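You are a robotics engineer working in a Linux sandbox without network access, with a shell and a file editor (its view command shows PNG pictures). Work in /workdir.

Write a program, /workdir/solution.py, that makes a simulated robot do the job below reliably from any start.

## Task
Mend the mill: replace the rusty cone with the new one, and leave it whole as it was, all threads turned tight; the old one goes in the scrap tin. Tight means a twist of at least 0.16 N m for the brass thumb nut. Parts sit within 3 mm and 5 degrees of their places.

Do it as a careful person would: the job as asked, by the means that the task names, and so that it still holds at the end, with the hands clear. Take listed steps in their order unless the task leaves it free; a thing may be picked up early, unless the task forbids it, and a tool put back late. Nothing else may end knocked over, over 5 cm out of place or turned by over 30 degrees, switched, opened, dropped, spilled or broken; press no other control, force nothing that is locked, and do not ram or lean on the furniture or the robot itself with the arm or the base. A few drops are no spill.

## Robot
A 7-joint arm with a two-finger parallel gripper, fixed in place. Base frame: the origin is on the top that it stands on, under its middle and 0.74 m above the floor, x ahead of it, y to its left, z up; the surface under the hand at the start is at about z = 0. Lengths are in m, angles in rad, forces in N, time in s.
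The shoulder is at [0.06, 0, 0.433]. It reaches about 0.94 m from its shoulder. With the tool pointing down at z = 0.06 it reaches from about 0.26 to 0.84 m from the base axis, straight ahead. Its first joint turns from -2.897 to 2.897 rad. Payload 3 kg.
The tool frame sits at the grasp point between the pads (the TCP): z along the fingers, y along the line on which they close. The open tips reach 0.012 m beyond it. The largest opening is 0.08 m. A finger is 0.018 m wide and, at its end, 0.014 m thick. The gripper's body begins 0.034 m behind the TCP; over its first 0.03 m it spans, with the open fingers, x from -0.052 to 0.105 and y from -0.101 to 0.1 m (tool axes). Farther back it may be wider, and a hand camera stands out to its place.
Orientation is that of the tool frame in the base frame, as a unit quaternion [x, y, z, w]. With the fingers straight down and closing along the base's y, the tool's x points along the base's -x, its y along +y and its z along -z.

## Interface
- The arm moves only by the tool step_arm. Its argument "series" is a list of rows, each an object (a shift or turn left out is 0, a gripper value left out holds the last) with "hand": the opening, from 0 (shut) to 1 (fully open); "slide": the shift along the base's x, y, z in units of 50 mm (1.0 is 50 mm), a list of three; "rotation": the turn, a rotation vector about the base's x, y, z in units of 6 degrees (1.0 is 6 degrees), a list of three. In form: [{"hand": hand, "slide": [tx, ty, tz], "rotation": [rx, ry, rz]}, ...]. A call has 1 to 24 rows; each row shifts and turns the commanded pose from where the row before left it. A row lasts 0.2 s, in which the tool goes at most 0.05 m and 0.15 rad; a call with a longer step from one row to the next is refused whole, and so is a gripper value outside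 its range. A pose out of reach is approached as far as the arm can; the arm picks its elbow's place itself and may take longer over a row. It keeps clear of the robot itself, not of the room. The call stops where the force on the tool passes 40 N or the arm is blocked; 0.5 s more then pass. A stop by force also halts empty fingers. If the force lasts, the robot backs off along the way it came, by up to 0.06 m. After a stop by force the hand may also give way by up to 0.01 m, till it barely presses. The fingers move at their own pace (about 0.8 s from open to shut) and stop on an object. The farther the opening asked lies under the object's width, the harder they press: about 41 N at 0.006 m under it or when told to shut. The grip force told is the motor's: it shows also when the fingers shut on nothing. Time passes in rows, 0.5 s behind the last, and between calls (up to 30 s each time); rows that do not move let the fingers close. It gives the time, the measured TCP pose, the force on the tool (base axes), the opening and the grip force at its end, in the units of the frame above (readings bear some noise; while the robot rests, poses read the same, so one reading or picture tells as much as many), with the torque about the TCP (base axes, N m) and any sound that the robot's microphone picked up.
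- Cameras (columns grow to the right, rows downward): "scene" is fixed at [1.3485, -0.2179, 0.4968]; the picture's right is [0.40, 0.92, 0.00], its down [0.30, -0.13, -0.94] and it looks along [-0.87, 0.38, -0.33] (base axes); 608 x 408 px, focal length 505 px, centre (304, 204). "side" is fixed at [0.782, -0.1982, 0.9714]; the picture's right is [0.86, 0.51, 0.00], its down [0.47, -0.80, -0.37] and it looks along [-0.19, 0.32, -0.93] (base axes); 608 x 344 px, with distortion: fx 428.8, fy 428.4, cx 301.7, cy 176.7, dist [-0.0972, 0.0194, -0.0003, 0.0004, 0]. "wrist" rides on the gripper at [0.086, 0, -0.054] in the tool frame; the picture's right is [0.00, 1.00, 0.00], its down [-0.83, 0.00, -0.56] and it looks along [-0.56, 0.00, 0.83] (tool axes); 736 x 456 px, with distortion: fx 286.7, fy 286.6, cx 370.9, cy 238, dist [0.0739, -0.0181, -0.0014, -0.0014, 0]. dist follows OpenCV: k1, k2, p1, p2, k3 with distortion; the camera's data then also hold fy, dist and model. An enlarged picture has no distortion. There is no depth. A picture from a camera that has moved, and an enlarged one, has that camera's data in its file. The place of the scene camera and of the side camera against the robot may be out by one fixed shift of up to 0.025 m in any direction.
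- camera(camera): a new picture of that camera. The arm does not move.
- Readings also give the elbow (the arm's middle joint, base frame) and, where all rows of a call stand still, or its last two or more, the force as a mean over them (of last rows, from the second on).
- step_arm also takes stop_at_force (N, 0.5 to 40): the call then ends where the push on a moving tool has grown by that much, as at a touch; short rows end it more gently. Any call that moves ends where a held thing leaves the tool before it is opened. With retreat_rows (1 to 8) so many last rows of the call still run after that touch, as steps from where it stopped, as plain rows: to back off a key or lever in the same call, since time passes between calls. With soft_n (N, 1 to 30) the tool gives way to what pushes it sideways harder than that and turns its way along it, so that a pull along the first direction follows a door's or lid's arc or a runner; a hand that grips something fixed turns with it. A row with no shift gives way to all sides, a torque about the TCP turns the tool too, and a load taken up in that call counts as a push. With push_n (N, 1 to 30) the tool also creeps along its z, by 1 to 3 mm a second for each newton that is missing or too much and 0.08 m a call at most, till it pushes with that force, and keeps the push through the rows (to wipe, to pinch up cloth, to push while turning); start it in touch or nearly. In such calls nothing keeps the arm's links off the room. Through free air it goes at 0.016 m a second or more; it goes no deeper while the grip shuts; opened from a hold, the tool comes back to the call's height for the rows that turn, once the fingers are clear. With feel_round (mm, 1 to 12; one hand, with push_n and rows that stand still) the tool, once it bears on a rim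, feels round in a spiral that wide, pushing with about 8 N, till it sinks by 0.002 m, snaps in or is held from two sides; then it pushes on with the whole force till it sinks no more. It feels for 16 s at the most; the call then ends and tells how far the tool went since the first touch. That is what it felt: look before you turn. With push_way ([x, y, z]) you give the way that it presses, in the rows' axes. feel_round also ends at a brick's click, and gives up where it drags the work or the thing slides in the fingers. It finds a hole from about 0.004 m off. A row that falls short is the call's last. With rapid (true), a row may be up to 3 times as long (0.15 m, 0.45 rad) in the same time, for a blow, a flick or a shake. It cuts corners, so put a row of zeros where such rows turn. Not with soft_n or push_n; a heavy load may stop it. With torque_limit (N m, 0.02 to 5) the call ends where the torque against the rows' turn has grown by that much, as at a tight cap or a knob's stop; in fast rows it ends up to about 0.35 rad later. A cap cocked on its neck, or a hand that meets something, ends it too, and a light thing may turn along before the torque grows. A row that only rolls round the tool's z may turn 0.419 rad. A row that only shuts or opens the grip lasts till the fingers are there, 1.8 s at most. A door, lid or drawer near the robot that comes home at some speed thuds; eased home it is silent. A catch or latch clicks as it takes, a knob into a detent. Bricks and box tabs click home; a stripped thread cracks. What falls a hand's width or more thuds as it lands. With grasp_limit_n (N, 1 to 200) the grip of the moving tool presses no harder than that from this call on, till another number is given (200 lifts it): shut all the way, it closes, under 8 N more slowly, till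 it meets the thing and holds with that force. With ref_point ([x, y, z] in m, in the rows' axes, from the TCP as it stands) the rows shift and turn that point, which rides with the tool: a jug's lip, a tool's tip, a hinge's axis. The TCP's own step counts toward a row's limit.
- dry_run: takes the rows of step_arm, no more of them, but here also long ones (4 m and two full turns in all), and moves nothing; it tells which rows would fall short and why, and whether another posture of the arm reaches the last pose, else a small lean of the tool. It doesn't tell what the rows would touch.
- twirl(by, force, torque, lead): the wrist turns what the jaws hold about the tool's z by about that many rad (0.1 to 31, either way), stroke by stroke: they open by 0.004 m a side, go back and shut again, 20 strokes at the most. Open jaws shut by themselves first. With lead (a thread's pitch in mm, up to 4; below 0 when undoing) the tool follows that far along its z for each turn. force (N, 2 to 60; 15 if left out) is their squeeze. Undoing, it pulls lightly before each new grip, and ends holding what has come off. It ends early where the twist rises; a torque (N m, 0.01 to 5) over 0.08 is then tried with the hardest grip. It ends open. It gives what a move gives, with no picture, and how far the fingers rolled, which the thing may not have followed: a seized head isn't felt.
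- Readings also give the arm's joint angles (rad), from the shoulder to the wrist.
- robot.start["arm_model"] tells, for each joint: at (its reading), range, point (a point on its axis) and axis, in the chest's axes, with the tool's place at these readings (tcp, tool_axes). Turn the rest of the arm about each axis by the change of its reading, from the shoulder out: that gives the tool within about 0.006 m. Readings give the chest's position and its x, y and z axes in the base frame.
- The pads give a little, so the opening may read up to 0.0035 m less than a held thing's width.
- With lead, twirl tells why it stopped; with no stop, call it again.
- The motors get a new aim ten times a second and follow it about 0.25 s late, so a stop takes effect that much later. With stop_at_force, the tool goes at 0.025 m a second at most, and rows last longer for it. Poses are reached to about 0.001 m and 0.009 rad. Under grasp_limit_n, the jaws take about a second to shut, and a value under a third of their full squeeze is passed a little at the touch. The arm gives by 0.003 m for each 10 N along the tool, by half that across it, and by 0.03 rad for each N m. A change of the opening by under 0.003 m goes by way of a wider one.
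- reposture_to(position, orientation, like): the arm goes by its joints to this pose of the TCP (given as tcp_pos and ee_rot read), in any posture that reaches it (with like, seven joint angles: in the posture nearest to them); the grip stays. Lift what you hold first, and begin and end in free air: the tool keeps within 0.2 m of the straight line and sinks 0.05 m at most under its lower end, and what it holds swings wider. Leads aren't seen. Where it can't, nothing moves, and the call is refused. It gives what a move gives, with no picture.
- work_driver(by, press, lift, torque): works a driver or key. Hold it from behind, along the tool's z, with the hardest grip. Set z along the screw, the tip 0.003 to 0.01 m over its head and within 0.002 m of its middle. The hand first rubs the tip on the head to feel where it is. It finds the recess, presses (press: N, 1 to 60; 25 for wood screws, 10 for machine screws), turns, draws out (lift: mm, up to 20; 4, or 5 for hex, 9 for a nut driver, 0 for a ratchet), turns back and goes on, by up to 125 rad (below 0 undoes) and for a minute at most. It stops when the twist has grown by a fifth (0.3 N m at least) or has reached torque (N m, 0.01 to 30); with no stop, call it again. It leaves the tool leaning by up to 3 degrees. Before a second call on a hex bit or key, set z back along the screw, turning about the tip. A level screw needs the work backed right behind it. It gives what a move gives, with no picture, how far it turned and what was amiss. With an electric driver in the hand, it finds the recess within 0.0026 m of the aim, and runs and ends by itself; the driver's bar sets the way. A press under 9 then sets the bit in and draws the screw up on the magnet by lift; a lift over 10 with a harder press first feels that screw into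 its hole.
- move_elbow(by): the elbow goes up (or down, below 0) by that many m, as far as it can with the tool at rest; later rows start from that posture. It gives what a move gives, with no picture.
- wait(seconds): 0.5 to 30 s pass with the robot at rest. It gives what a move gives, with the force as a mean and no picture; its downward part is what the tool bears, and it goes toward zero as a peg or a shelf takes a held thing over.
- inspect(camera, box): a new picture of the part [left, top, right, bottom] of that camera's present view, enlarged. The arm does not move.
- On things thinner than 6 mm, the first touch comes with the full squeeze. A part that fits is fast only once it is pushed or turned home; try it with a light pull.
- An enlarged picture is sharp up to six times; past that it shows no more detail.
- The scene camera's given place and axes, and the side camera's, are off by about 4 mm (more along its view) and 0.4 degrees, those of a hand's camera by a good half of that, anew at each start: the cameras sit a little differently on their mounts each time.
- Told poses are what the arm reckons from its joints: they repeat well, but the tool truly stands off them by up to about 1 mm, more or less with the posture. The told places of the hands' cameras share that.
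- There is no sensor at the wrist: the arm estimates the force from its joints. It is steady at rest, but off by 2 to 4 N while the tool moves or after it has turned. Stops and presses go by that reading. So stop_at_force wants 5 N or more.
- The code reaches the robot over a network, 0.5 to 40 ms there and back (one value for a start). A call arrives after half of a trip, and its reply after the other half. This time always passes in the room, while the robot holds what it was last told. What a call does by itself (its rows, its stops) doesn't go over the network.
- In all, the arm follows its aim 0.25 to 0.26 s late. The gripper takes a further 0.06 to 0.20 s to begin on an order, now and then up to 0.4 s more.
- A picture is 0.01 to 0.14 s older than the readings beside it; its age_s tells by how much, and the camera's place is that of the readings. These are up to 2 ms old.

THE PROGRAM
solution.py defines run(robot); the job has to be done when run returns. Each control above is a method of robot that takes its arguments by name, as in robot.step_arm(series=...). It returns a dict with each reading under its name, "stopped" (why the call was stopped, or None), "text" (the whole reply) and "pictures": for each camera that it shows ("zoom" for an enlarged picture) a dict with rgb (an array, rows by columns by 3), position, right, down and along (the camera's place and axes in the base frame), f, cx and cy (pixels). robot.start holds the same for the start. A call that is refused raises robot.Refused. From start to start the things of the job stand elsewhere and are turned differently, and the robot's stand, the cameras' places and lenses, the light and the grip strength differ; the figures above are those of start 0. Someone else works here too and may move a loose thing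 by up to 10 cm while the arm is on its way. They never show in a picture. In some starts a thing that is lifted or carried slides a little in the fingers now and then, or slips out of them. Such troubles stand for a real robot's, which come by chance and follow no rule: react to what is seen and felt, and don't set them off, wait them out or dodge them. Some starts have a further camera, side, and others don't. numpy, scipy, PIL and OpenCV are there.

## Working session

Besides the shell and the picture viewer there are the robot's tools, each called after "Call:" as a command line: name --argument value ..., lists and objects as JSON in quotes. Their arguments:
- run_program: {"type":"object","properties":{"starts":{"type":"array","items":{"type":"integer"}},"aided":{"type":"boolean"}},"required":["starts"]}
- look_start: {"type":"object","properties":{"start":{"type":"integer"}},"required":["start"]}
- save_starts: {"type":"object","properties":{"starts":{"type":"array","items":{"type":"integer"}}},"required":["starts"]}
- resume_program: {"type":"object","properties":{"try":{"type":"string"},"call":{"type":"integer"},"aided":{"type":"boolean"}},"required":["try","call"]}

Start 0 reads:
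clock: 0.0
tcp_pos: [0.5222, -0.0236, 0.4272]
ee_rot: [0.0, 1.0, 0.0, -0.001]
ft_force: [0.0, 0.0, 0.0]
wrist_torque: [0.0, 0.0, 0.0]
finger_gap: 0.0801
gripper_force: 0.1
joint angles: [0.0, -0.248, -0.049, 2.354, -0.014, 1.035, -0.04]
elbow: [0.0629, -0.004, 0.7599]
chest position: [-0.0, -0.0, 0.433]
chest axes: [[1.0, 0.0, 0.0], [0.0, 1.0, 0.0], [0.0, 0.0, 1.0]]
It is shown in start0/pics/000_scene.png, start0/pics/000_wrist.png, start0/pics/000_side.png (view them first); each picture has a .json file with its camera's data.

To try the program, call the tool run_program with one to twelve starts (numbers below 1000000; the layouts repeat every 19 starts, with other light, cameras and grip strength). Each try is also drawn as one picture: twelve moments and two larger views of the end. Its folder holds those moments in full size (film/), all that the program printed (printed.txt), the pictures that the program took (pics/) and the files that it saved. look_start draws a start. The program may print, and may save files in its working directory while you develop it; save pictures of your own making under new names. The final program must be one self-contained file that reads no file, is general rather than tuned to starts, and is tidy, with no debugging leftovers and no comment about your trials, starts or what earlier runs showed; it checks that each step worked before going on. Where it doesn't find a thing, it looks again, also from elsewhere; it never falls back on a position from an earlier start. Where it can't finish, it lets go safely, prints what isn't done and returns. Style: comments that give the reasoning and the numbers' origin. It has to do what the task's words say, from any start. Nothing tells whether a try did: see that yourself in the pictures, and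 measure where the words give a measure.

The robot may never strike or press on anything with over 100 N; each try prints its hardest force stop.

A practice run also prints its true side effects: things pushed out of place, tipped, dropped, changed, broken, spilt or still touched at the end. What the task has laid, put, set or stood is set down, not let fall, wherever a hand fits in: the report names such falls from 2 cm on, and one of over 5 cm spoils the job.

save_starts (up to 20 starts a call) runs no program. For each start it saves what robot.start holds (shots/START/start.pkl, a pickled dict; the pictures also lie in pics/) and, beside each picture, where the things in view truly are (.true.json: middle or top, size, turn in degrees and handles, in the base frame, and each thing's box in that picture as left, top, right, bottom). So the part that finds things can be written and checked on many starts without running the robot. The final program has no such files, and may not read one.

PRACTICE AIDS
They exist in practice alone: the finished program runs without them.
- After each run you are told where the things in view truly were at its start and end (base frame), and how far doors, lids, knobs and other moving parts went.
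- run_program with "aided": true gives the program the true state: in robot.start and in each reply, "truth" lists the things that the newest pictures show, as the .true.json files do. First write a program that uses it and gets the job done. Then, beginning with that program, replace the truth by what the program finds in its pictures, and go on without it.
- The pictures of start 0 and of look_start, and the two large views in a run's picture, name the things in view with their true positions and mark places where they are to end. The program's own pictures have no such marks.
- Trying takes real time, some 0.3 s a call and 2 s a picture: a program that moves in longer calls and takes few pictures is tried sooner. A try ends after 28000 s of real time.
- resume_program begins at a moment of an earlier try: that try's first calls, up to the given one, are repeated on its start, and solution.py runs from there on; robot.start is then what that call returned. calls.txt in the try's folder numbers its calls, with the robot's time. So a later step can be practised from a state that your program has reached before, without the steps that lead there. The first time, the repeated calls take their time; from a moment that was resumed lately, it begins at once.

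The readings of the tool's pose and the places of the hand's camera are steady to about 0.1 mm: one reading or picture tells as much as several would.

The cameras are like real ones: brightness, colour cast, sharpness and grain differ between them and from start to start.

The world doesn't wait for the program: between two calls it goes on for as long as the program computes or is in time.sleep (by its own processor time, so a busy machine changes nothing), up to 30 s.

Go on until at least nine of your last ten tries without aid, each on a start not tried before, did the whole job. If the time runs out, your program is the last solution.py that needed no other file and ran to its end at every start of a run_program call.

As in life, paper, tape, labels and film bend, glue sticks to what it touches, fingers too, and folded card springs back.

```bash
cd /workdir; ls -laR . | head -50; for f in start0/pics/*.json; do echo $f; cat $f; echo; done; nproc; free -g; python3 -c "import cv2, scipy, numpy; print(cv2.__version__, scipy.__version__, numpy.__version__)"
```

```text
.:
total 16
drwxr-xr-x  4 agent agent 4096 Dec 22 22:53 .
drwxr-xr-x 22 root  root  4096 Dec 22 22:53 ..
drwxr-xr-x  2 agent agent 4096 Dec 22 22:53 pics
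drwxr-xr-x  3 agent agent 4096 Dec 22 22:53 start0

./pics:
total 8
drwxr-xr-x 2 agent agent 4096 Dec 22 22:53 .
drwxr-xr-x 4 agent agent 4096 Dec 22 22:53 ..

./start0:
total 12
drwxr-xr-x 3 agent agent 4096 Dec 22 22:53 .
drwxr-xr-x 4 agent agent 4096 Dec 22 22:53 ..
drwxr-xr-x 2 agent agent 4096 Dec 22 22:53 pics

./start0/pics:
total 1268
drwxr-xr-x 2 agent agent   4096 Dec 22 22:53 .
drwxr-xr-x 3 agent agent   4096 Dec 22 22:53 ..
-rw-r--r-- 1 agent agent    198 Jan  1  1970 000_scene.json
-rw-r--r-- 1 agent agent 411752 Jan  1  1970 000_scene.png
-rw-r--r-- 1 agent agent    275 Jan  1  1970 000_side.json
-rw-r--r-- 1 agent agent 322122 Jan  1  1970 000_side.png
-rw-r--r-- 1 agent agent    277 Jan  1  1970 000_wrist.json
-rw-r--r-- 1 agent agent 538170 Jan  1  1970 000_wrist.png
start0/pics/000_scene.json
{"position": [1.3485, -0.2179, 0.4968], "right": [0.3974, 0.9176, 0.0], "down": [0.3021, -0.1308, -0.9443], "along": [-0.8665, 0.3753, -0.3292], "f": 505.1, "cx": 304.0, "cy": 204.0, "age_s": 0.108}
start0/pics/000_side.json
{"position": [0.782, -0.1982, 0.9714], "right": [0.863, 0.5053, 0.0], "down": [0.4692, -0.8014, -0.3709], "along": [-0.1874, 0.3201, -0.9287], "f": 428.8, "cx": 301.7, "cy": 176.7, "fy": 428.4, "dist": [-0.0972, 0.0194, -0.0003, 0.0004, 0], "model": "radial", "age_s": 0.118}
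start0/pics/000_wrist.json
{"position": [0.4369, -0.0232, 0.4818], "right": [-0.0006, 1.0, -0.0016], "down": [0.8277, 0.0013, 0.5611], "along": [0.5611, -0.001, -0.8277], "f": 286.7, "cx": 370.9, "cy": 238.0, "fy": 286.6, "dist": [0.0739, -0.0181, -0.0014, -0.0014, 0], "model": "radial", "age_s": 0.115}
2
               total        used        free      shared  buff/cache   available
Mem:               3           0           3           0           0           3
Swap:              0           0           0
4.12.0 1.16.1 2.3.5
```

View /workdir/start0/pics/000_scene.png

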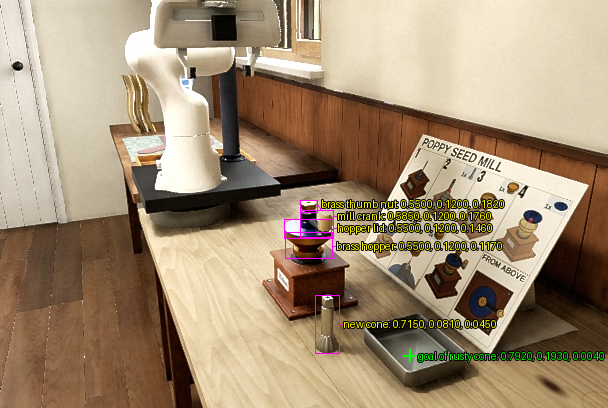

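View /workdir/start0/pics/000_wrist.png

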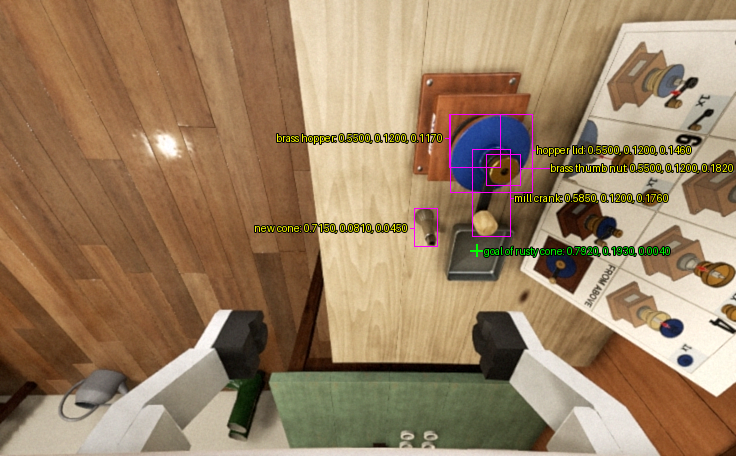

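View /workdir/start0/pics/000_side.png

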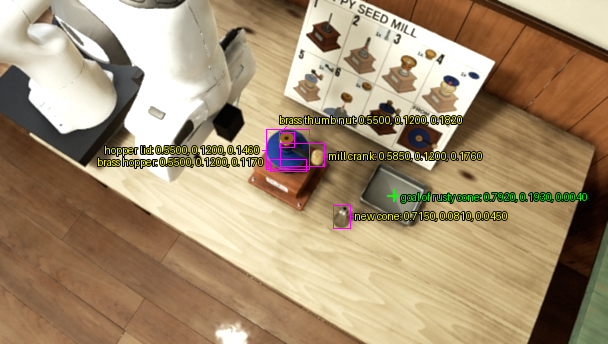

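Call:
save_starts --starts '[0,1,2,3,4,5,6,7,8,9,10,11,12,13,14,15,16,17,18]'

```text
shots/0: start.pkl, pics/000_scene.true.json, pics/000_wrist.true.json, pics/000_side.true.json
shots/1: start.pkl, pics/000_scene.true.json, pics/000_wrist.true.json, pics/000_side.true.json
shots/2: start.pkl, pics/000_scene.true.json, pics/000_wrist.true.json, pics/000_side.true.json
shots/3: start.pkl, pics/000_scene.true.json, pics/000_wrist.true.json, pics/000_side.true.json
shots/4: start.pkl, pics/000_scene.true.json, pics/000_wrist.true.json, pics/000_side.true.json
shots/5: start.pkl, pics/000_scene.true.json, pics/000_wrist.true.json, pics/000_side.true.json
shots/6: start.pkl, pics/000_scene.true.json, pics/000_wrist.true.json, pics/000_side.true.json
shots/7: start.pkl, pics/000_scene.true.json, pics/000_wrist.true.json, pics/000_side.true.json
shots/8: start.pkl, pics/000_scene.true.json, pics/000_wrist.true.json, pics/000_side.true.json
shots/9: start.pkl, pics/000_scene.true.json, pics/000_wrist.true.json, pics/000_side.true.json
shots/10: start.pkl, pics/000_scene.true.json, pics/000_wrist.true.json, pics/000_side.true.json
shots/11: start.pkl, pics/000_scene.true.json, pics/000_wrist.true.json, pics/000_side.true.json
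shots/12: start.pkl, pics/000_scene.true.json, pics/000_wrist.true.json, pics/000_side.true.json
shots/13: start.pkl, pics/000_scene.true.json, pics/000_wrist.true.json, pics/000_side.true.json
shots/14: start.pkl, pics/000_scene.true.json, pics/000_wrist.true.json, pics/000_side.true.json
shots/15: start.pkl, pics/000_scene.true.json, pics/000_wrist.true.json, pics/000_side.true.json
shots/16: start.pkl, pics/000_scene.true.json, pics/000_wrist.true.json, pics/000_side.true.json
shots/17: start.pkl, pics/000_scene.true.json, pics/000_wrist.true.json, pics/000_side.true.json
shots/18: start.pkl, pics/000_scene.true.json, pics/000_wrist.true.json, pics/000_side.true.json
```

```bash
cd /workdir; ls -R shots | head -40; cat shots/0/pics/*true.json
```

```text
shots:
0
1
10
11
12
13
14
15
16
17
18
2
3
4
5
6
7
8
9

shots/0:
pics
start.pkl

shots/0/pics:
000_scene.json
000_scene.png
000_scene.true.json
000_side.json
000_side.png
000_side.true.json
000_wrist.json
000_wrist.png
000_wrist.true.json

shots/1:
pics
start.pkl

{"time_s": 0.0, "things": [{"name": "new cone", "centre": [0.715, 0.081, 0.045], "size": [0.035, 0.035, 0.09], "yaw": -3.0, "tilt": 0, "foot_top_z": [0.0, 0.09], "box": [315, 295, 339, 353]}, {"name": "brass hopper", "centre": [0.55, 0.12, 0.117], "size": [0.086, 0.088, 0.047], "yaw": 0.0, "tilt": 0, "foot_top_z": [0.093, 0.14], "box": [285, 232, 332, 258]}, {"name": "hopper lid", "centre": [0.55, 0.12, 0.146], "size": [0.09, 0.092, 0.023], "yaw": 0.0, "tilt": 0, "foot_top_z": [0.134, 0.157], "box": [284, 219, 333, 238]}, {"name": "mill crank", "centre": [0.585, 0.12, 0.176], "size": [0.099, 0.03, 0.038], "yaw": 0.0, "tilt": 3, "foot_top_z": [0.155, 0.197], "box": [300, 210, 333, 237]}, {"name": "brass thumb nut", "centre": [0.55, 0.12, 0.182], "size": [0.029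, 0.029, 0.016], "yaw": 0.0, "tilt": 0, "foot_top_z": [0.174, 0.19], "box": [300, 200, 317, 212]}, {"name": "scrap", "top": [0.792, 0.193, 0.004], "size": [0.124, 0.104], "yaw": 0.0}]}{"time_s": 0.0, "things": [{"name": "new cone", "centre": [0.715, 0.081, 0.045], "size": [0.035, 0.035, 0.09], "yaw": -3.0, "tilt": 0, "foot_top_z": [0.0, 0.09], "box": [333, 205, 350, 228]}, {"name": "brass hopper", "centre": [0.55, 0.12, 0.117], "size": [0.086, 0.088, 0.047], "yaw": 0.0, "tilt": 0, "foot_top_z": [0.093, 0.14], "box": [270, 159, 306, 171]}, {"name": "hopper lid", "centre": [0.55, 0.12, 0.146], "size": [0.09, 0.092, 0.023], "yaw": 0.0, "tilt": 0, "foot_top_z": [0.134, 0.157], "box": [266, 129, 309, 169]}, {"name": "mill crank", "centre": [0.585, 0.12, 0.176], "size": [0.099, 0.03, 0.038], "yaw": 0.0, "tilt": 3, "foot_top_z": [0.155, 0.197], "box": [280, 143, 324, 166]}, {"name": "brass thumb nut", "centre": [0.55, 0.12, 0.182], "size": [0.029, 0.029, 0.016], "yaw": 0.0, "tilt": 0, "foot_top_z": [0.174, 0.19], "box": [279, 132, 294, 147]}, {"name": "scrap", "top": [0.792, 0.193, 0.004], "size": [0.124, 0.104], "yaw": 0.0}]}{"time_s": 0.0, "things": [{"name": "new cone", "centre": [0.715, 0.081, 0.045], "size": [0.035, 0.035, 0.09], "yaw": -3.0, "tilt": 0, "foot_top_z": [0.0, 0.09], "box": [414, 208, 437, 246]}, {"name": "brass hopper", "centre": [0.55, 0.12, 0.117], "size": [0.086, 0.088, 0.047], "yaw": 0.0, "tilt": 0, "foot_top_z": [0.093, 0.14], "box": [449, 114, 500, 167]}, {"name": "hopper lid", "centre": [0.55, 0.12, 0.146], "size": [0.09, 0.092, 0.023], "yaw": 0.0, "tilt": 0, "foot_top_z": [0.134, 0.157], "box": [450, 114, 532, 192]}, {"name": "mill crank", "centre": [0.585, 0.12, 0.176], "size": [0.099, 0.03, 0.038], "yaw": 0.0, "tilt": 3, "foot_top_z": [0.155, 0.197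], "box": [472, 149, 510, 236]}, {"name": "brass thumb nut", "centre": [0.55, 0.12, 0.182], "size": [0.029, 0.029, 0.016], "yaw": 0.0, "tilt": 0, "foot_top_z": [0.174, 0.19], "box": [486, 154, 520, 185]}, {"name": "scrap", "top": [0.792, 0.193, 0.004], "size": [0.124, 0.104], "yaw": 0.0}]}
```

```bash
cd /workdir; cat > show_truth.py <<'E'
import json,glob,pickle
for s in range(19):
    th={}
    for f in glob.glob(f'shots/{s}/pics/*.true.json'):
        for t in json.load(open(f))['things']: th[t['name']]=t
    st=pickle.load(open(f'shots/{s}/start.pkl','rb'))
    print('---',s,st['tcp_pos'],st['ee_rot'],list(st['pictures']))
    for n,t in th.items(): print('   ',n,t.get('centre',t.get('top')),t['size'],t['yaw'],t.get('foot_top_z'))
st=pickle.load(open(f'shots/0/start.pkl','rb'))
for k,v in st.items():
    if k!='pictures': print(k,v)
for k,v in st['pictures'].items(): print(k,{a:(b if a!='rgb' else b.shape) for a,b in v.items()})
E
python3 show_truth.py
python3 - <<'E'
from PIL import Image
for cam in ['scene','wrist']:
  for part,rng in enumerate([range(0,9),range(9,19)]):
    ims=[Image.open(f'/workdir/shots/{s}/pics/000_{cam}.png').resize((608,400)) for s in rng]
    W=Image.new('RGB',(608*3,400*((len(ims)+2)//3)))
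    for i,im in enumerate(ims): W.paste(im,(608*(i%3),400*(i//3)))
    W.save(f'/workdir/m_{cam}{part}.png')
E
```

```text
--- 0 [0.5222, -0.0236, 0.4272] [0.0, 1.0, 0.0, -0.001] ['scene', 'wrist', 'side']
    new cone [0.715, 0.081, 0.045] [0.035, 0.035, 0.09] -3.0 [0.0, 0.09]
    brass hopper [0.55, 0.12, 0.117] [0.086, 0.088, 0.047] 0.0 [0.093, 0.14]
    hopper lid [0.55, 0.12, 0.146] [0.09, 0.092, 0.023] 0.0 [0.134, 0.157]
    mill crank [0.585, 0.12, 0.176] [0.099, 0.03, 0.038] 0.0 [0.155, 0.197]
    brass thumb nut [0.55, 0.12, 0.182] [0.029, 0.029, 0.016] 0.0 [0.174, 0.19]
    scrap [0.792, 0.193, 0.004] [0.124, 0.104] 0.0 None
--- 1 [0.4681, 0.1729, 0.4623] [0.0, 1.0, 0.0, 0.0] ['scene', 'wrist', 'side']
    new cone [0.686, 0.104, 0.045] [0.035, 0.035, 0.09] 143.0 [0.0, 0.09]
    brass hopper [0.5, 0.12, 0.117] [0.086, 0.088, 0.047] 0.0 [0.093, 0.14]
    hopper lid [0.5, 0.12, 0.146] [0.09, 0.092, 0.023] 0.0 [0.134, 0.157]
    mill crank [0.535, 0.12, 0.176] [0.099, 0.03, 0.038] 0.0 [0.155, 0.197]
    brass thumb nut [0.5, 0.12, 0.182] [0.029, 0.029, 0.016] 0.0 [0.174, 0.19]
    scrap [0.748, 0.241, 0.004] [0.124, 0.104] 4.0 None
    poppy mill leaflet [0.383, 0.38, 0.133] [0.42, 0.193, 0.265] 8.0 [0.0, 0.265]
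--- 2 [0.297, 0.3336, 0.4085] [0.0, 1.0, 0.0, 0.0] ['scene', 'wrist', 'side']
    new cone [0.648, 0.04, 0.045] [0.035, 0.035, 0.09] 80.0 [0.0, 0.09]
    brass hopper [0.5, 0.12, 0.117] [0.086, 0.088, 0.047] 0.0 [0.093, 0.14]
    hopper lid [0.5, 0.12, 0.146] [0.09, 0.092, 0.023] 0.0 [0.134, 0.157]
    mill crank [0.535, 0.12, 0.176] [0.099, 0.03, 0.038] 0.0 [0.155, 0.197]
    brass thumb nut [0.5, 0.12, 0.182] [0.029, 0.029, 0.016] 0.0 [0.174, 0.19]
    scrap [0.711, 0.179, 0.004] [0.124, 0.104] 83.0 None
    poppy mill leaflet [0.496, 0.46, 0.133] [0.42, 0.193, 0.265] -1.0 [0.0, 0.265]
--- 3 [0.4315, 0.1114, 0.442] [0.0, 1.0, -0.001, 0.0] ['scene', 'wrist', 'side']
    new cone [0.415, 0.364, 0.045] [0.035, 0.035, 0.09] -175.0 [0.0, 0.09]
    brass hopper [0.304, 0.403, 0.117] [0.086, 0.088, 0.047] 45.0 [0.093, 0.14]
    hopper lid [0.304, 0.403, 0.146] [0.09, 0.092, 0.023] 45.0 [0.134, 0.157]
    mill crank [0.329, 0.428, 0.176] [0.099, 0.03, 0.038] 45.0 [0.155, 0.197]
    brass thumb nut [0.304, 0.403, 0.182] [0.029, 0.029, 0.016] 45.0 [0.174, 0.19]
    scrap [0.607, 0.516, 0.004] [0.124, 0.104] 21.0 None
--- 4 [0.4852, -0.004, 0.3997] [0.0, 1.0, 0.0, 0.0] ['scene', 'wrist', 'side']
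    new cone [0.759, 0.1, 0.045] [0.035, 0.035, 0.09] -29.0 [0.0, 0.09]
    brass hopper [0.55, 0.12, 0.117] [0.086, 0.088, 0.047] 0.0 [0.093, 0.14]
    hopper lid [0.55, 0.12, 0.146] [0.09, 0.092, 0.023] 0.0 [0.134, 0.157]
    mill crank [0.585, 0.12, 0.176] [0.099, 0.03, 0.038] 0.0 [0.155, 0.197]
    brass thumb nut [0.55, 0.12, 0.182] [0.029, 0.029, 0.016] 0.0 [0.174, 0.19]
    scrap [0.804, -0.015, 0.004] [0.124, 0.104] -9.0 None
--- 5 [0.4484, 0.2312, 0.4036] [0.0, 1.0, 0.0, 0.0] ['scene', 'wrist', 'side']
    new cone [0.319, 0.415, 0.045] [0.035, 0.035, 0.09] -80.0 [0.0, 0.09]
    brass hopper [0.198, 0.368, 0.117] [0.086, 0.088, 0.047] 45.0 [0.093, 0.14]
    hopper lid [0.198, 0.368, 0.146] [0.09, 0.092, 0.023] 45.0 [0.134, 0.157]
    mill crank [0.223, 0.393, 0.176] [0.099, 0.03, 0.038] 45.0 [0.155, 0.197]
    brass thumb nut [0.198, 0.368, 0.182] [0.029, 0.029, 0.016] 45.0 [0.174, 0.19]
    scrap [0.399, 0.552, 0.004] [0.124, 0.104] -55.0 None
--- 6 [0.4159, -0.3386, 0.3819] [-0.001, 1.0, 0.0, 0.0] ['scene', 'wrist', 'side']
    new cone [-0.01, -0.521, 0.045] [0.035, 0.035, 0.09] -85.0 [0.0, 0.09]
    brass hopper [0.12, -0.35, 0.117] [0.086, 0.088, 0.047] -90.0 [0.093, 0.14]
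    hopper lid [0.12, -0.35, 0.146] [0.09, 0.092, 0.023] -90.0 [0.134, 0.157]
    mill crank [0.12, -0.385, 0.176] [0.099, 0.03, 0.038] -90.0 [0.155, 0.197]
    brass thumb nut [0.12, -0.35, 0.182] [0.029, 0.029, 0.016] -90.0 [0.174, 0.19]
    scrap [0.168, -0.705, 0.004] [0.124, 0.104] -59.0 None
    poppy mill leaflet [0.466, -0.438, 0.133] [0.42, 0.193, 0.265] -92.0 [0.0, 0.265]
--- 7 [0.2871, 0.4559, 0.4304] [0.0, 1.0, 0.0, 0.0] ['scene', 'wrist', 'side']
    new cone [0.156, 0.497, 0.045] [0.035, 0.035, 0.09] -72.0 [0.0, 0.09]
    brass hopper [0.233, 0.403, 0.117] [0.086, 0.088, 0.047] 45.0 [0.093, 0.14]
    hopper lid [0.233, 0.403, 0.146] [0.09, 0.092, 0.023] 45.0 [0.134, 0.157]
    mill crank [0.258, 0.428, 0.176] [0.099, 0.03, 0.038] 45.0 [0.155, 0.197]
    brass thumb nut [0.233, 0.403, 0.182] [0.029, 0.029, 0.016] 45.0 [0.174, 0.19]
    scrap [0.367, 0.623, 0.004] [0.124, 0.104] 176.0 None
--- 8 [0.3722, -0.311, 0.4545] [0.0, 1.0, 0.001, 0.0] ['scene', 'wrist', 'side']
    new cone [0.606, -0.322, 0.045] [0.035, 0.035, 0.09] 109.0 [0.0, 0.09]
    brass hopper [0.403, -0.233, 0.117] [0.086, 0.088, 0.047] -45.0 [0.093, 0.14]
    hopper lid [0.403, -0.233, 0.146] [0.09, 0.092, 0.023] -45.0 [0.134, 0.157]
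    mill crank [0.428, -0.258, 0.176] [0.099, 0.03, 0.038] -45.0 [0.155, 0.197]
    brass thumb nut [0.403, -0.233, 0.182] [0.029, 0.029, 0.016] -45.0 [0.174, 0.19]
    scrap [0.616, -0.498, 0.004] [0.124, 0.104] -23.0 None
--- 9 [0.4575, -0.2546, 0.4553] [0.001, 1.0, -0.001, 0.001] ['scene', 'wrist', 'side']
    new cone [0.689, 0.082, 0.045] [0.035, 0.035, 0.09] 46.0 [0.0, 0.09]
    brass hopper [0.55, 0.12, 0.117] [0.086, 0.088, 0.047] 0.0 [0.093, 0.14]
    hopper lid [0.55, 0.12, 0.146] [0.09, 0.092, 0.023] 0.0 [0.134, 0.157]
    mill crank [0.585, 0.12, 0.176] [0.099, 0.03, 0.038] 0.0 [0.155, 0.197]
    brass thumb nut [0.55, 0.12, 0.182] [0.029, 0.029, 0.016] 0.0 [0.174, 0.19]
    scrap [0.835, 0.056, 0.004] [0.124, 0.104] -71.0 None
--- 10 [0.2005, -0.3915, 0.3822] [0.0, 1.0, 0.001, 0.0] ['scene', 'wrist', 'side']
    new cone [0.431, -0.2, 0.045] [0.035, 0.035, 0.09] -54.0 [0.0, 0.09]
    brass hopper [0.332, -0.233, 0.117] [0.086, 0.088, 0.047] -45.0 [0.093, 0.14]
    hopper lid [0.332, -0.233, 0.146] [0.09, 0.092, 0.023] -45.0 [0.134, 0.157]
    mill crank [0.357, -0.258, 0.176] [0.099, 0.03, 0.038] -45.0 [0.155, 0.197]
    brass thumb nut [0.332, -0.233, 0.182] [0.029, 0.029, 0.016] -45.0 [0.174, 0.19]
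    scrap [0.47, -0.395, 0.004] [0.124, 0.104] 133.0 None
--- 11 [0.4516, -0.1775, 0.4124] [0.0, 1.0, 0.0, 0.0] ['scene', 'wrist', 'side']
    new cone [0.432, 0.011, 0.045] [0.035, 0.035, 0.09] -58.0 [0.0, 0.09]
    brass hopper [0.45, 0.12, 0.117] [0.086, 0.088, 0.047] 0.0 [0.093, 0.14]
    hopper lid [0.45, 0.12, 0.146] [0.09, 0.092, 0.023] 0.0 [0.134, 0.157]
    mill crank [0.485, 0.12, 0.176] [0.099, 0.03, 0.038] 0.0 [0.155, 0.197]
    brass thumb nut [0.45, 0.12, 0.182] [0.029, 0.029, 0.016] 0.0 [0.174, 0.19]
    scrap [0.698, 0.007, 0.004] [0.124, 0.104] -39.0 None
--- 12 [0.2659, 0.3555, 0.4602] [0.0, 1.0, 0.0, 0.0] ['scene', 'wrist', 'side']
    new cone [0.498, 0.441, 0.045] [0.035, 0.035, 0.09] -77.0 [0.0, 0.09]
    brass hopper [0.445, 0.262, 0.117] [0.086, 0.088, 0.047] 45.0 [0.093, 0.14]
    hopper lid [0.445, 0.262, 0.146] [0.09, 0.092, 0.023] 45.0 [0.134, 0.157]
    mill crank [0.47, 0.287, 0.176] [0.099, 0.03, 0.038] 45.0 [0.155, 0.197]
    brass thumb nut [0.445, 0.262, 0.182] [0.029, 0.029, 0.016] 45.0 [0.174, 0.19]
    scrap [0.651, 0.377, 0.004] [0.124, 0.104] 155.0 None
    poppy mill leaflet [0.288, 0.483, 0.133] [0.42, 0.193, 0.265] 52.0 [0.0, 0.265]
--- 13 [0.4391, 0.2061, 0.3817] [0.0, 1.0, 0.0, 0.0] ['scene', 'wrist', 'side']
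    new cone [0.347, 0.303, 0.045] [0.035, 0.035, 0.09] 107.0 [0.0, 0.09]
    brass hopper [0.198, 0.368, 0.117] [0.086, 0.088, 0.047] 45.0 [0.093, 0.14]
    hopper lid [0.198, 0.368, 0.146] [0.09, 0.092, 0.023] 45.0 [0.134, 0.157]
    mill crank [0.223, 0.393, 0.176] [0.099, 0.03, 0.038] 45.0 [0.155, 0.197]
    brass thumb nut [0.198, 0.368, 0.182] [0.029, 0.029, 0.016] 45.0 [0.174, 0.19]
    scrap [0.334, 0.502, 0.004] [0.124, 0.104] 45.0 None
--- 14 [0.1893, 0.3426, 0.4285] [0.0, 1.0, 0.0, 0.0] ['scene', 'wrist', 'side']
    new cone [0.386, 0.532, 0.045] [0.035, 0.035, 0.09] 54.0 [0.0, 0.09]
    brass hopper [0.304, 0.403, 0.117] [0.086, 0.088, 0.047] 45.0 [0.093, 0.14]
    hopper lid [0.304, 0.403, 0.146] [0.09, 0.092, 0.023] 45.0 [0.134, 0.157]
    mill crank [0.329, 0.428, 0.176] [0.099, 0.03, 0.038] 45.0 [0.155, 0.197]
    brass thumb nut [0.304, 0.403, 0.182] [0.029, 0.029, 0.016] 45.0 [0.174, 0.19]
    scrap [0.502, 0.625, 0.004] [0.124, 0.104] -63.0 None
--- 15 [0.1373, 0.4085, 0.457] [0.0, 1.0, 0.001, 0.0] ['scene', 'wrist', 'side']
    new cone [0.512, 0.266, 0.045] [0.035, 0.035, 0.09] 125.0 [0.0, 0.09]
    brass hopper [0.375, 0.332, 0.117] [0.086, 0.088, 0.047] 45.0 [0.093, 0.14]
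    hopper lid [0.375, 0.332, 0.146] [0.09, 0.092, 0.023] 45.0 [0.134, 0.157]
    mill crank [0.399, 0.357, 0.176] [0.099, 0.03, 0.038] 45.0 [0.155, 0.197]
    brass thumb nut [0.375, 0.332, 0.182] [0.029, 0.029, 0.016] 45.0 [0.174, 0.19]
    scrap [0.547, 0.458, 0.004] [0.124, 0.104] -23.0 None
    poppy mill leaflet [0.1, 0.448, 0.133] [0.42, 0.193, 0.265] 29.0 [0.0, 0.265]
--- 16 [0.1895, 0.4783, 0.4534] [0.0, 1.0, 0.0, 0.0] ['scene', 'wrist', 'side']
    new cone [0.428, 0.548, 0.045] [0.035, 0.035, 0.09] -124.0 [0.0, 0.09]
    brass hopper [0.375, 0.332, 0.117] [0.086, 0.088, 0.047] 45.0 [0.093, 0.14]
    hopper lid [0.375, 0.332, 0.146] [0.09, 0.092, 0.023] 45.0 [0.134, 0.157]
    mill crank [0.399, 0.357, 0.176] [0.099, 0.03, 0.038] 45.0 [0.155, 0.197]
    brass thumb nut [0.375, 0.332, 0.182] [0.029, 0.029, 0.016] 45.0 [0.174, 0.19]
    scrap [0.551, 0.499, 0.004] [0.124, 0.104] -45.0 None
    poppy mill leaflet [0.252, 0.628, 0.133] [0.42, 0.193, 0.265] 56.0 [0.0, 0.265]
--- 17 [0.4026, 0.2718, 0.3959] [0.0, 1.0, 0.0, 0.0] ['scene', 'wrist', 'side']
    new cone [0.495, 0.493, 0.045] [0.035, 0.035, 0.09] -76.0 [0.0, 0.09]
    brass hopper [0.339, 0.438, 0.117] [0.086, 0.088, 0.047] 45.0 [0.093, 0.14]
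    hopper lid [0.339, 0.438, 0.146] [0.09, 0.092, 0.023] 45.0 [0.134, 0.157]
    mill crank [0.364, 0.463, 0.176] [0.099, 0.03, 0.038] 45.0 [0.155, 0.197]
    brass thumb nut [0.339, 0.438, 0.182] [0.029, 0.029, 0.016] 45.0 [0.174, 0.19]
    scrap [0.521, 0.719, 0.004] [0.124, 0.104] 49.0 None
--- 18 [-0.0782, 0.4786, 0.4219] [0.0, 1.0, -0.001, 0.0] ['scene', 'wrist', 'side']
    new cone [0.318, 0.576, 0.045] [0.035, 0.035, 0.09] -136.0 [0.0, 0.09]
    brass hopper [0.269, 0.438, 0.117] [0.086, 0.088, 0.047] 45.0 [0.093, 0.14]
    hopper lid [0.269, 0.438, 0.146] [0.09, 0.092, 0.023] 45.0 [0.134, 0.157]
    mill crank [0.293, 0.463, 0.176] [0.099, 0.03, 0.038] 45.0 [0.155, 0.197]
    brass thumb nut [0.269, 0.438, 0.182] [0.029, 0.029, 0.016] 45.0 [0.174, 0.19]
    scrap [0.48, 0.582, 0.004] [0.124, 0.104] 36.0 None
    poppy mill leaflet [0.148, 0.626, 0.133] [0.42, 0.193, 0.265] 52.0 [0.0, 0.265]
stopped None
text clock: 0.0
tcp_pos: [0.5222, -0.0236, 0.4272]
ee_rot: [0.0, 1.0, 0.0, -0.001]
ft_force: [0.0, 0.0, 0.0]
wrist_torque: [0.0, 0.0, 0.0]
finger_gap: 0.0801
gripper_force: 0.1
joint angles: [0.0, -0.248, -0.049, 2.354, -0.014, 1.035, -0.04]
elbow: [0.0629, -0.004, 0.7599]
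chest position: [-0.0, -0.0, 0.433]
chest axes: [[1.0, 0.0, 0.0], [0.0, 1.0, 0.0], [0.0, 0.0, 1.0]]
clock 0.0
tcp_pos [0.5222, -0.0236, 0.4272]
ee_rot [0.0, 1.0, 0.0, -0.001]
ft_force [0.0, 0.0, 0.0]
wrist_torque [0.0, 0.0, 0.0]
finger_gap 0.0801
gripper_force 0.1
joint angles [0.0, -0.248, -0.049, 2.354, -0.014, 1.035, -0.04]
elbow [0.0629, -0.004, 0.7599]
chest position [-0.0, -0.0, 0.433]
chest axes [[1.0, 0.0, 0.0], [0.0, 1.0, 0.0], [0.0, 0.0, 1.0]]
arm_model {'at': [0.0, -0.24714, -0.04869, 2.35393, -0.01449, 1.0355, -0.03944], 'range': [[-2.86234, 2.86234], [-1.72788, 1.72788], [-2.86234, 2.86234], [0.10472, 3.03687], [-2.86234, 2.86234], [-0.57596, 3.12414], [-3.64774, 2.07694]], 'point': [[0.06, 0.0, 0.0], [0.06, 0.0, 0.0], [-0.0173, 0.0, 0.3064], [0.0626, -0.004, 0.3266], [0.4345, -0.0201, 0.2014], [0.4345, -0.0201, 0.2014], [0.5223, -0.0237, 0.0943]], 'axis': [[0.0, 0.0, 1.0], [0.0001, 1.0, 0.0], [-0.2447, 0.0, 0.9696], [0.0473, 0.9988, 0.0119], [0.859, -0.0346, -0.5108], [0.0399, 0.9992, -0.0005], [-0.0009, -0.0005, -1.0]], 'slides': [False, False, False, False, False, False, False], 'tcp': [0.5222, -0.0237, -0.0057], 'tool_axes': [[-1.0, 0.0004, 0.0009], [0.0004, 1.0, -0.0005], [-0.0009, -0.0005, -1.0]]}
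scene {'position': array([ 1.3485, -0.2179,  0.4968]), 'right': array([0.3974, 0.9176, 0.    ]), 'down': array([ 0.3021, -0.1308, -0.9443]), 'along': array([-0.8665,  0.3753, -0.3292]), 'f': 505.1, 'cx': 304.0, 'cy': 204.0, 'age_s': 0.108, 'rgb': (408, 608, 3)}
wrist {'position': array([ 0.4369, -0.0232,  0.4818]), 'right': array([-6.0e-04,  1.0e+00, -1.6e-03]), 'down': array([0.8277, 0.0013, 0.5611]), 'along': array([ 0.5611, -0.001 , -0.8277]), 'f': 286.7, 'cx': 370.9, 'cy': 238.0, 'fy': 286.6, 'dist': array([ 0.0739, -0.0181, -0.0014, -0.0014,  0.    ]), 'model': 'radial', 'age_s': 0.115, 'rgb': (456, 736, 3)}
side {'position': array([ 0.782 , -0.1982,  0.9714]), 'right': array([0.863 , 0.5053, 0.    ]), 'down': array([ 0.4692, -0.8014, -0.3709]), 'along': array([-0.1874,  0.3201, -0.9287]), 'f': 428.8, 'cx': 301.7, 'cy': 176.7, 'fy': 428.4, 'dist': array([-0.0972,  0.0194, -0.0003,  0.0004,  0.    ]), 'model': 'radial', 'age_s': 0.118, 'rgb': (344, 608, 3)}
```

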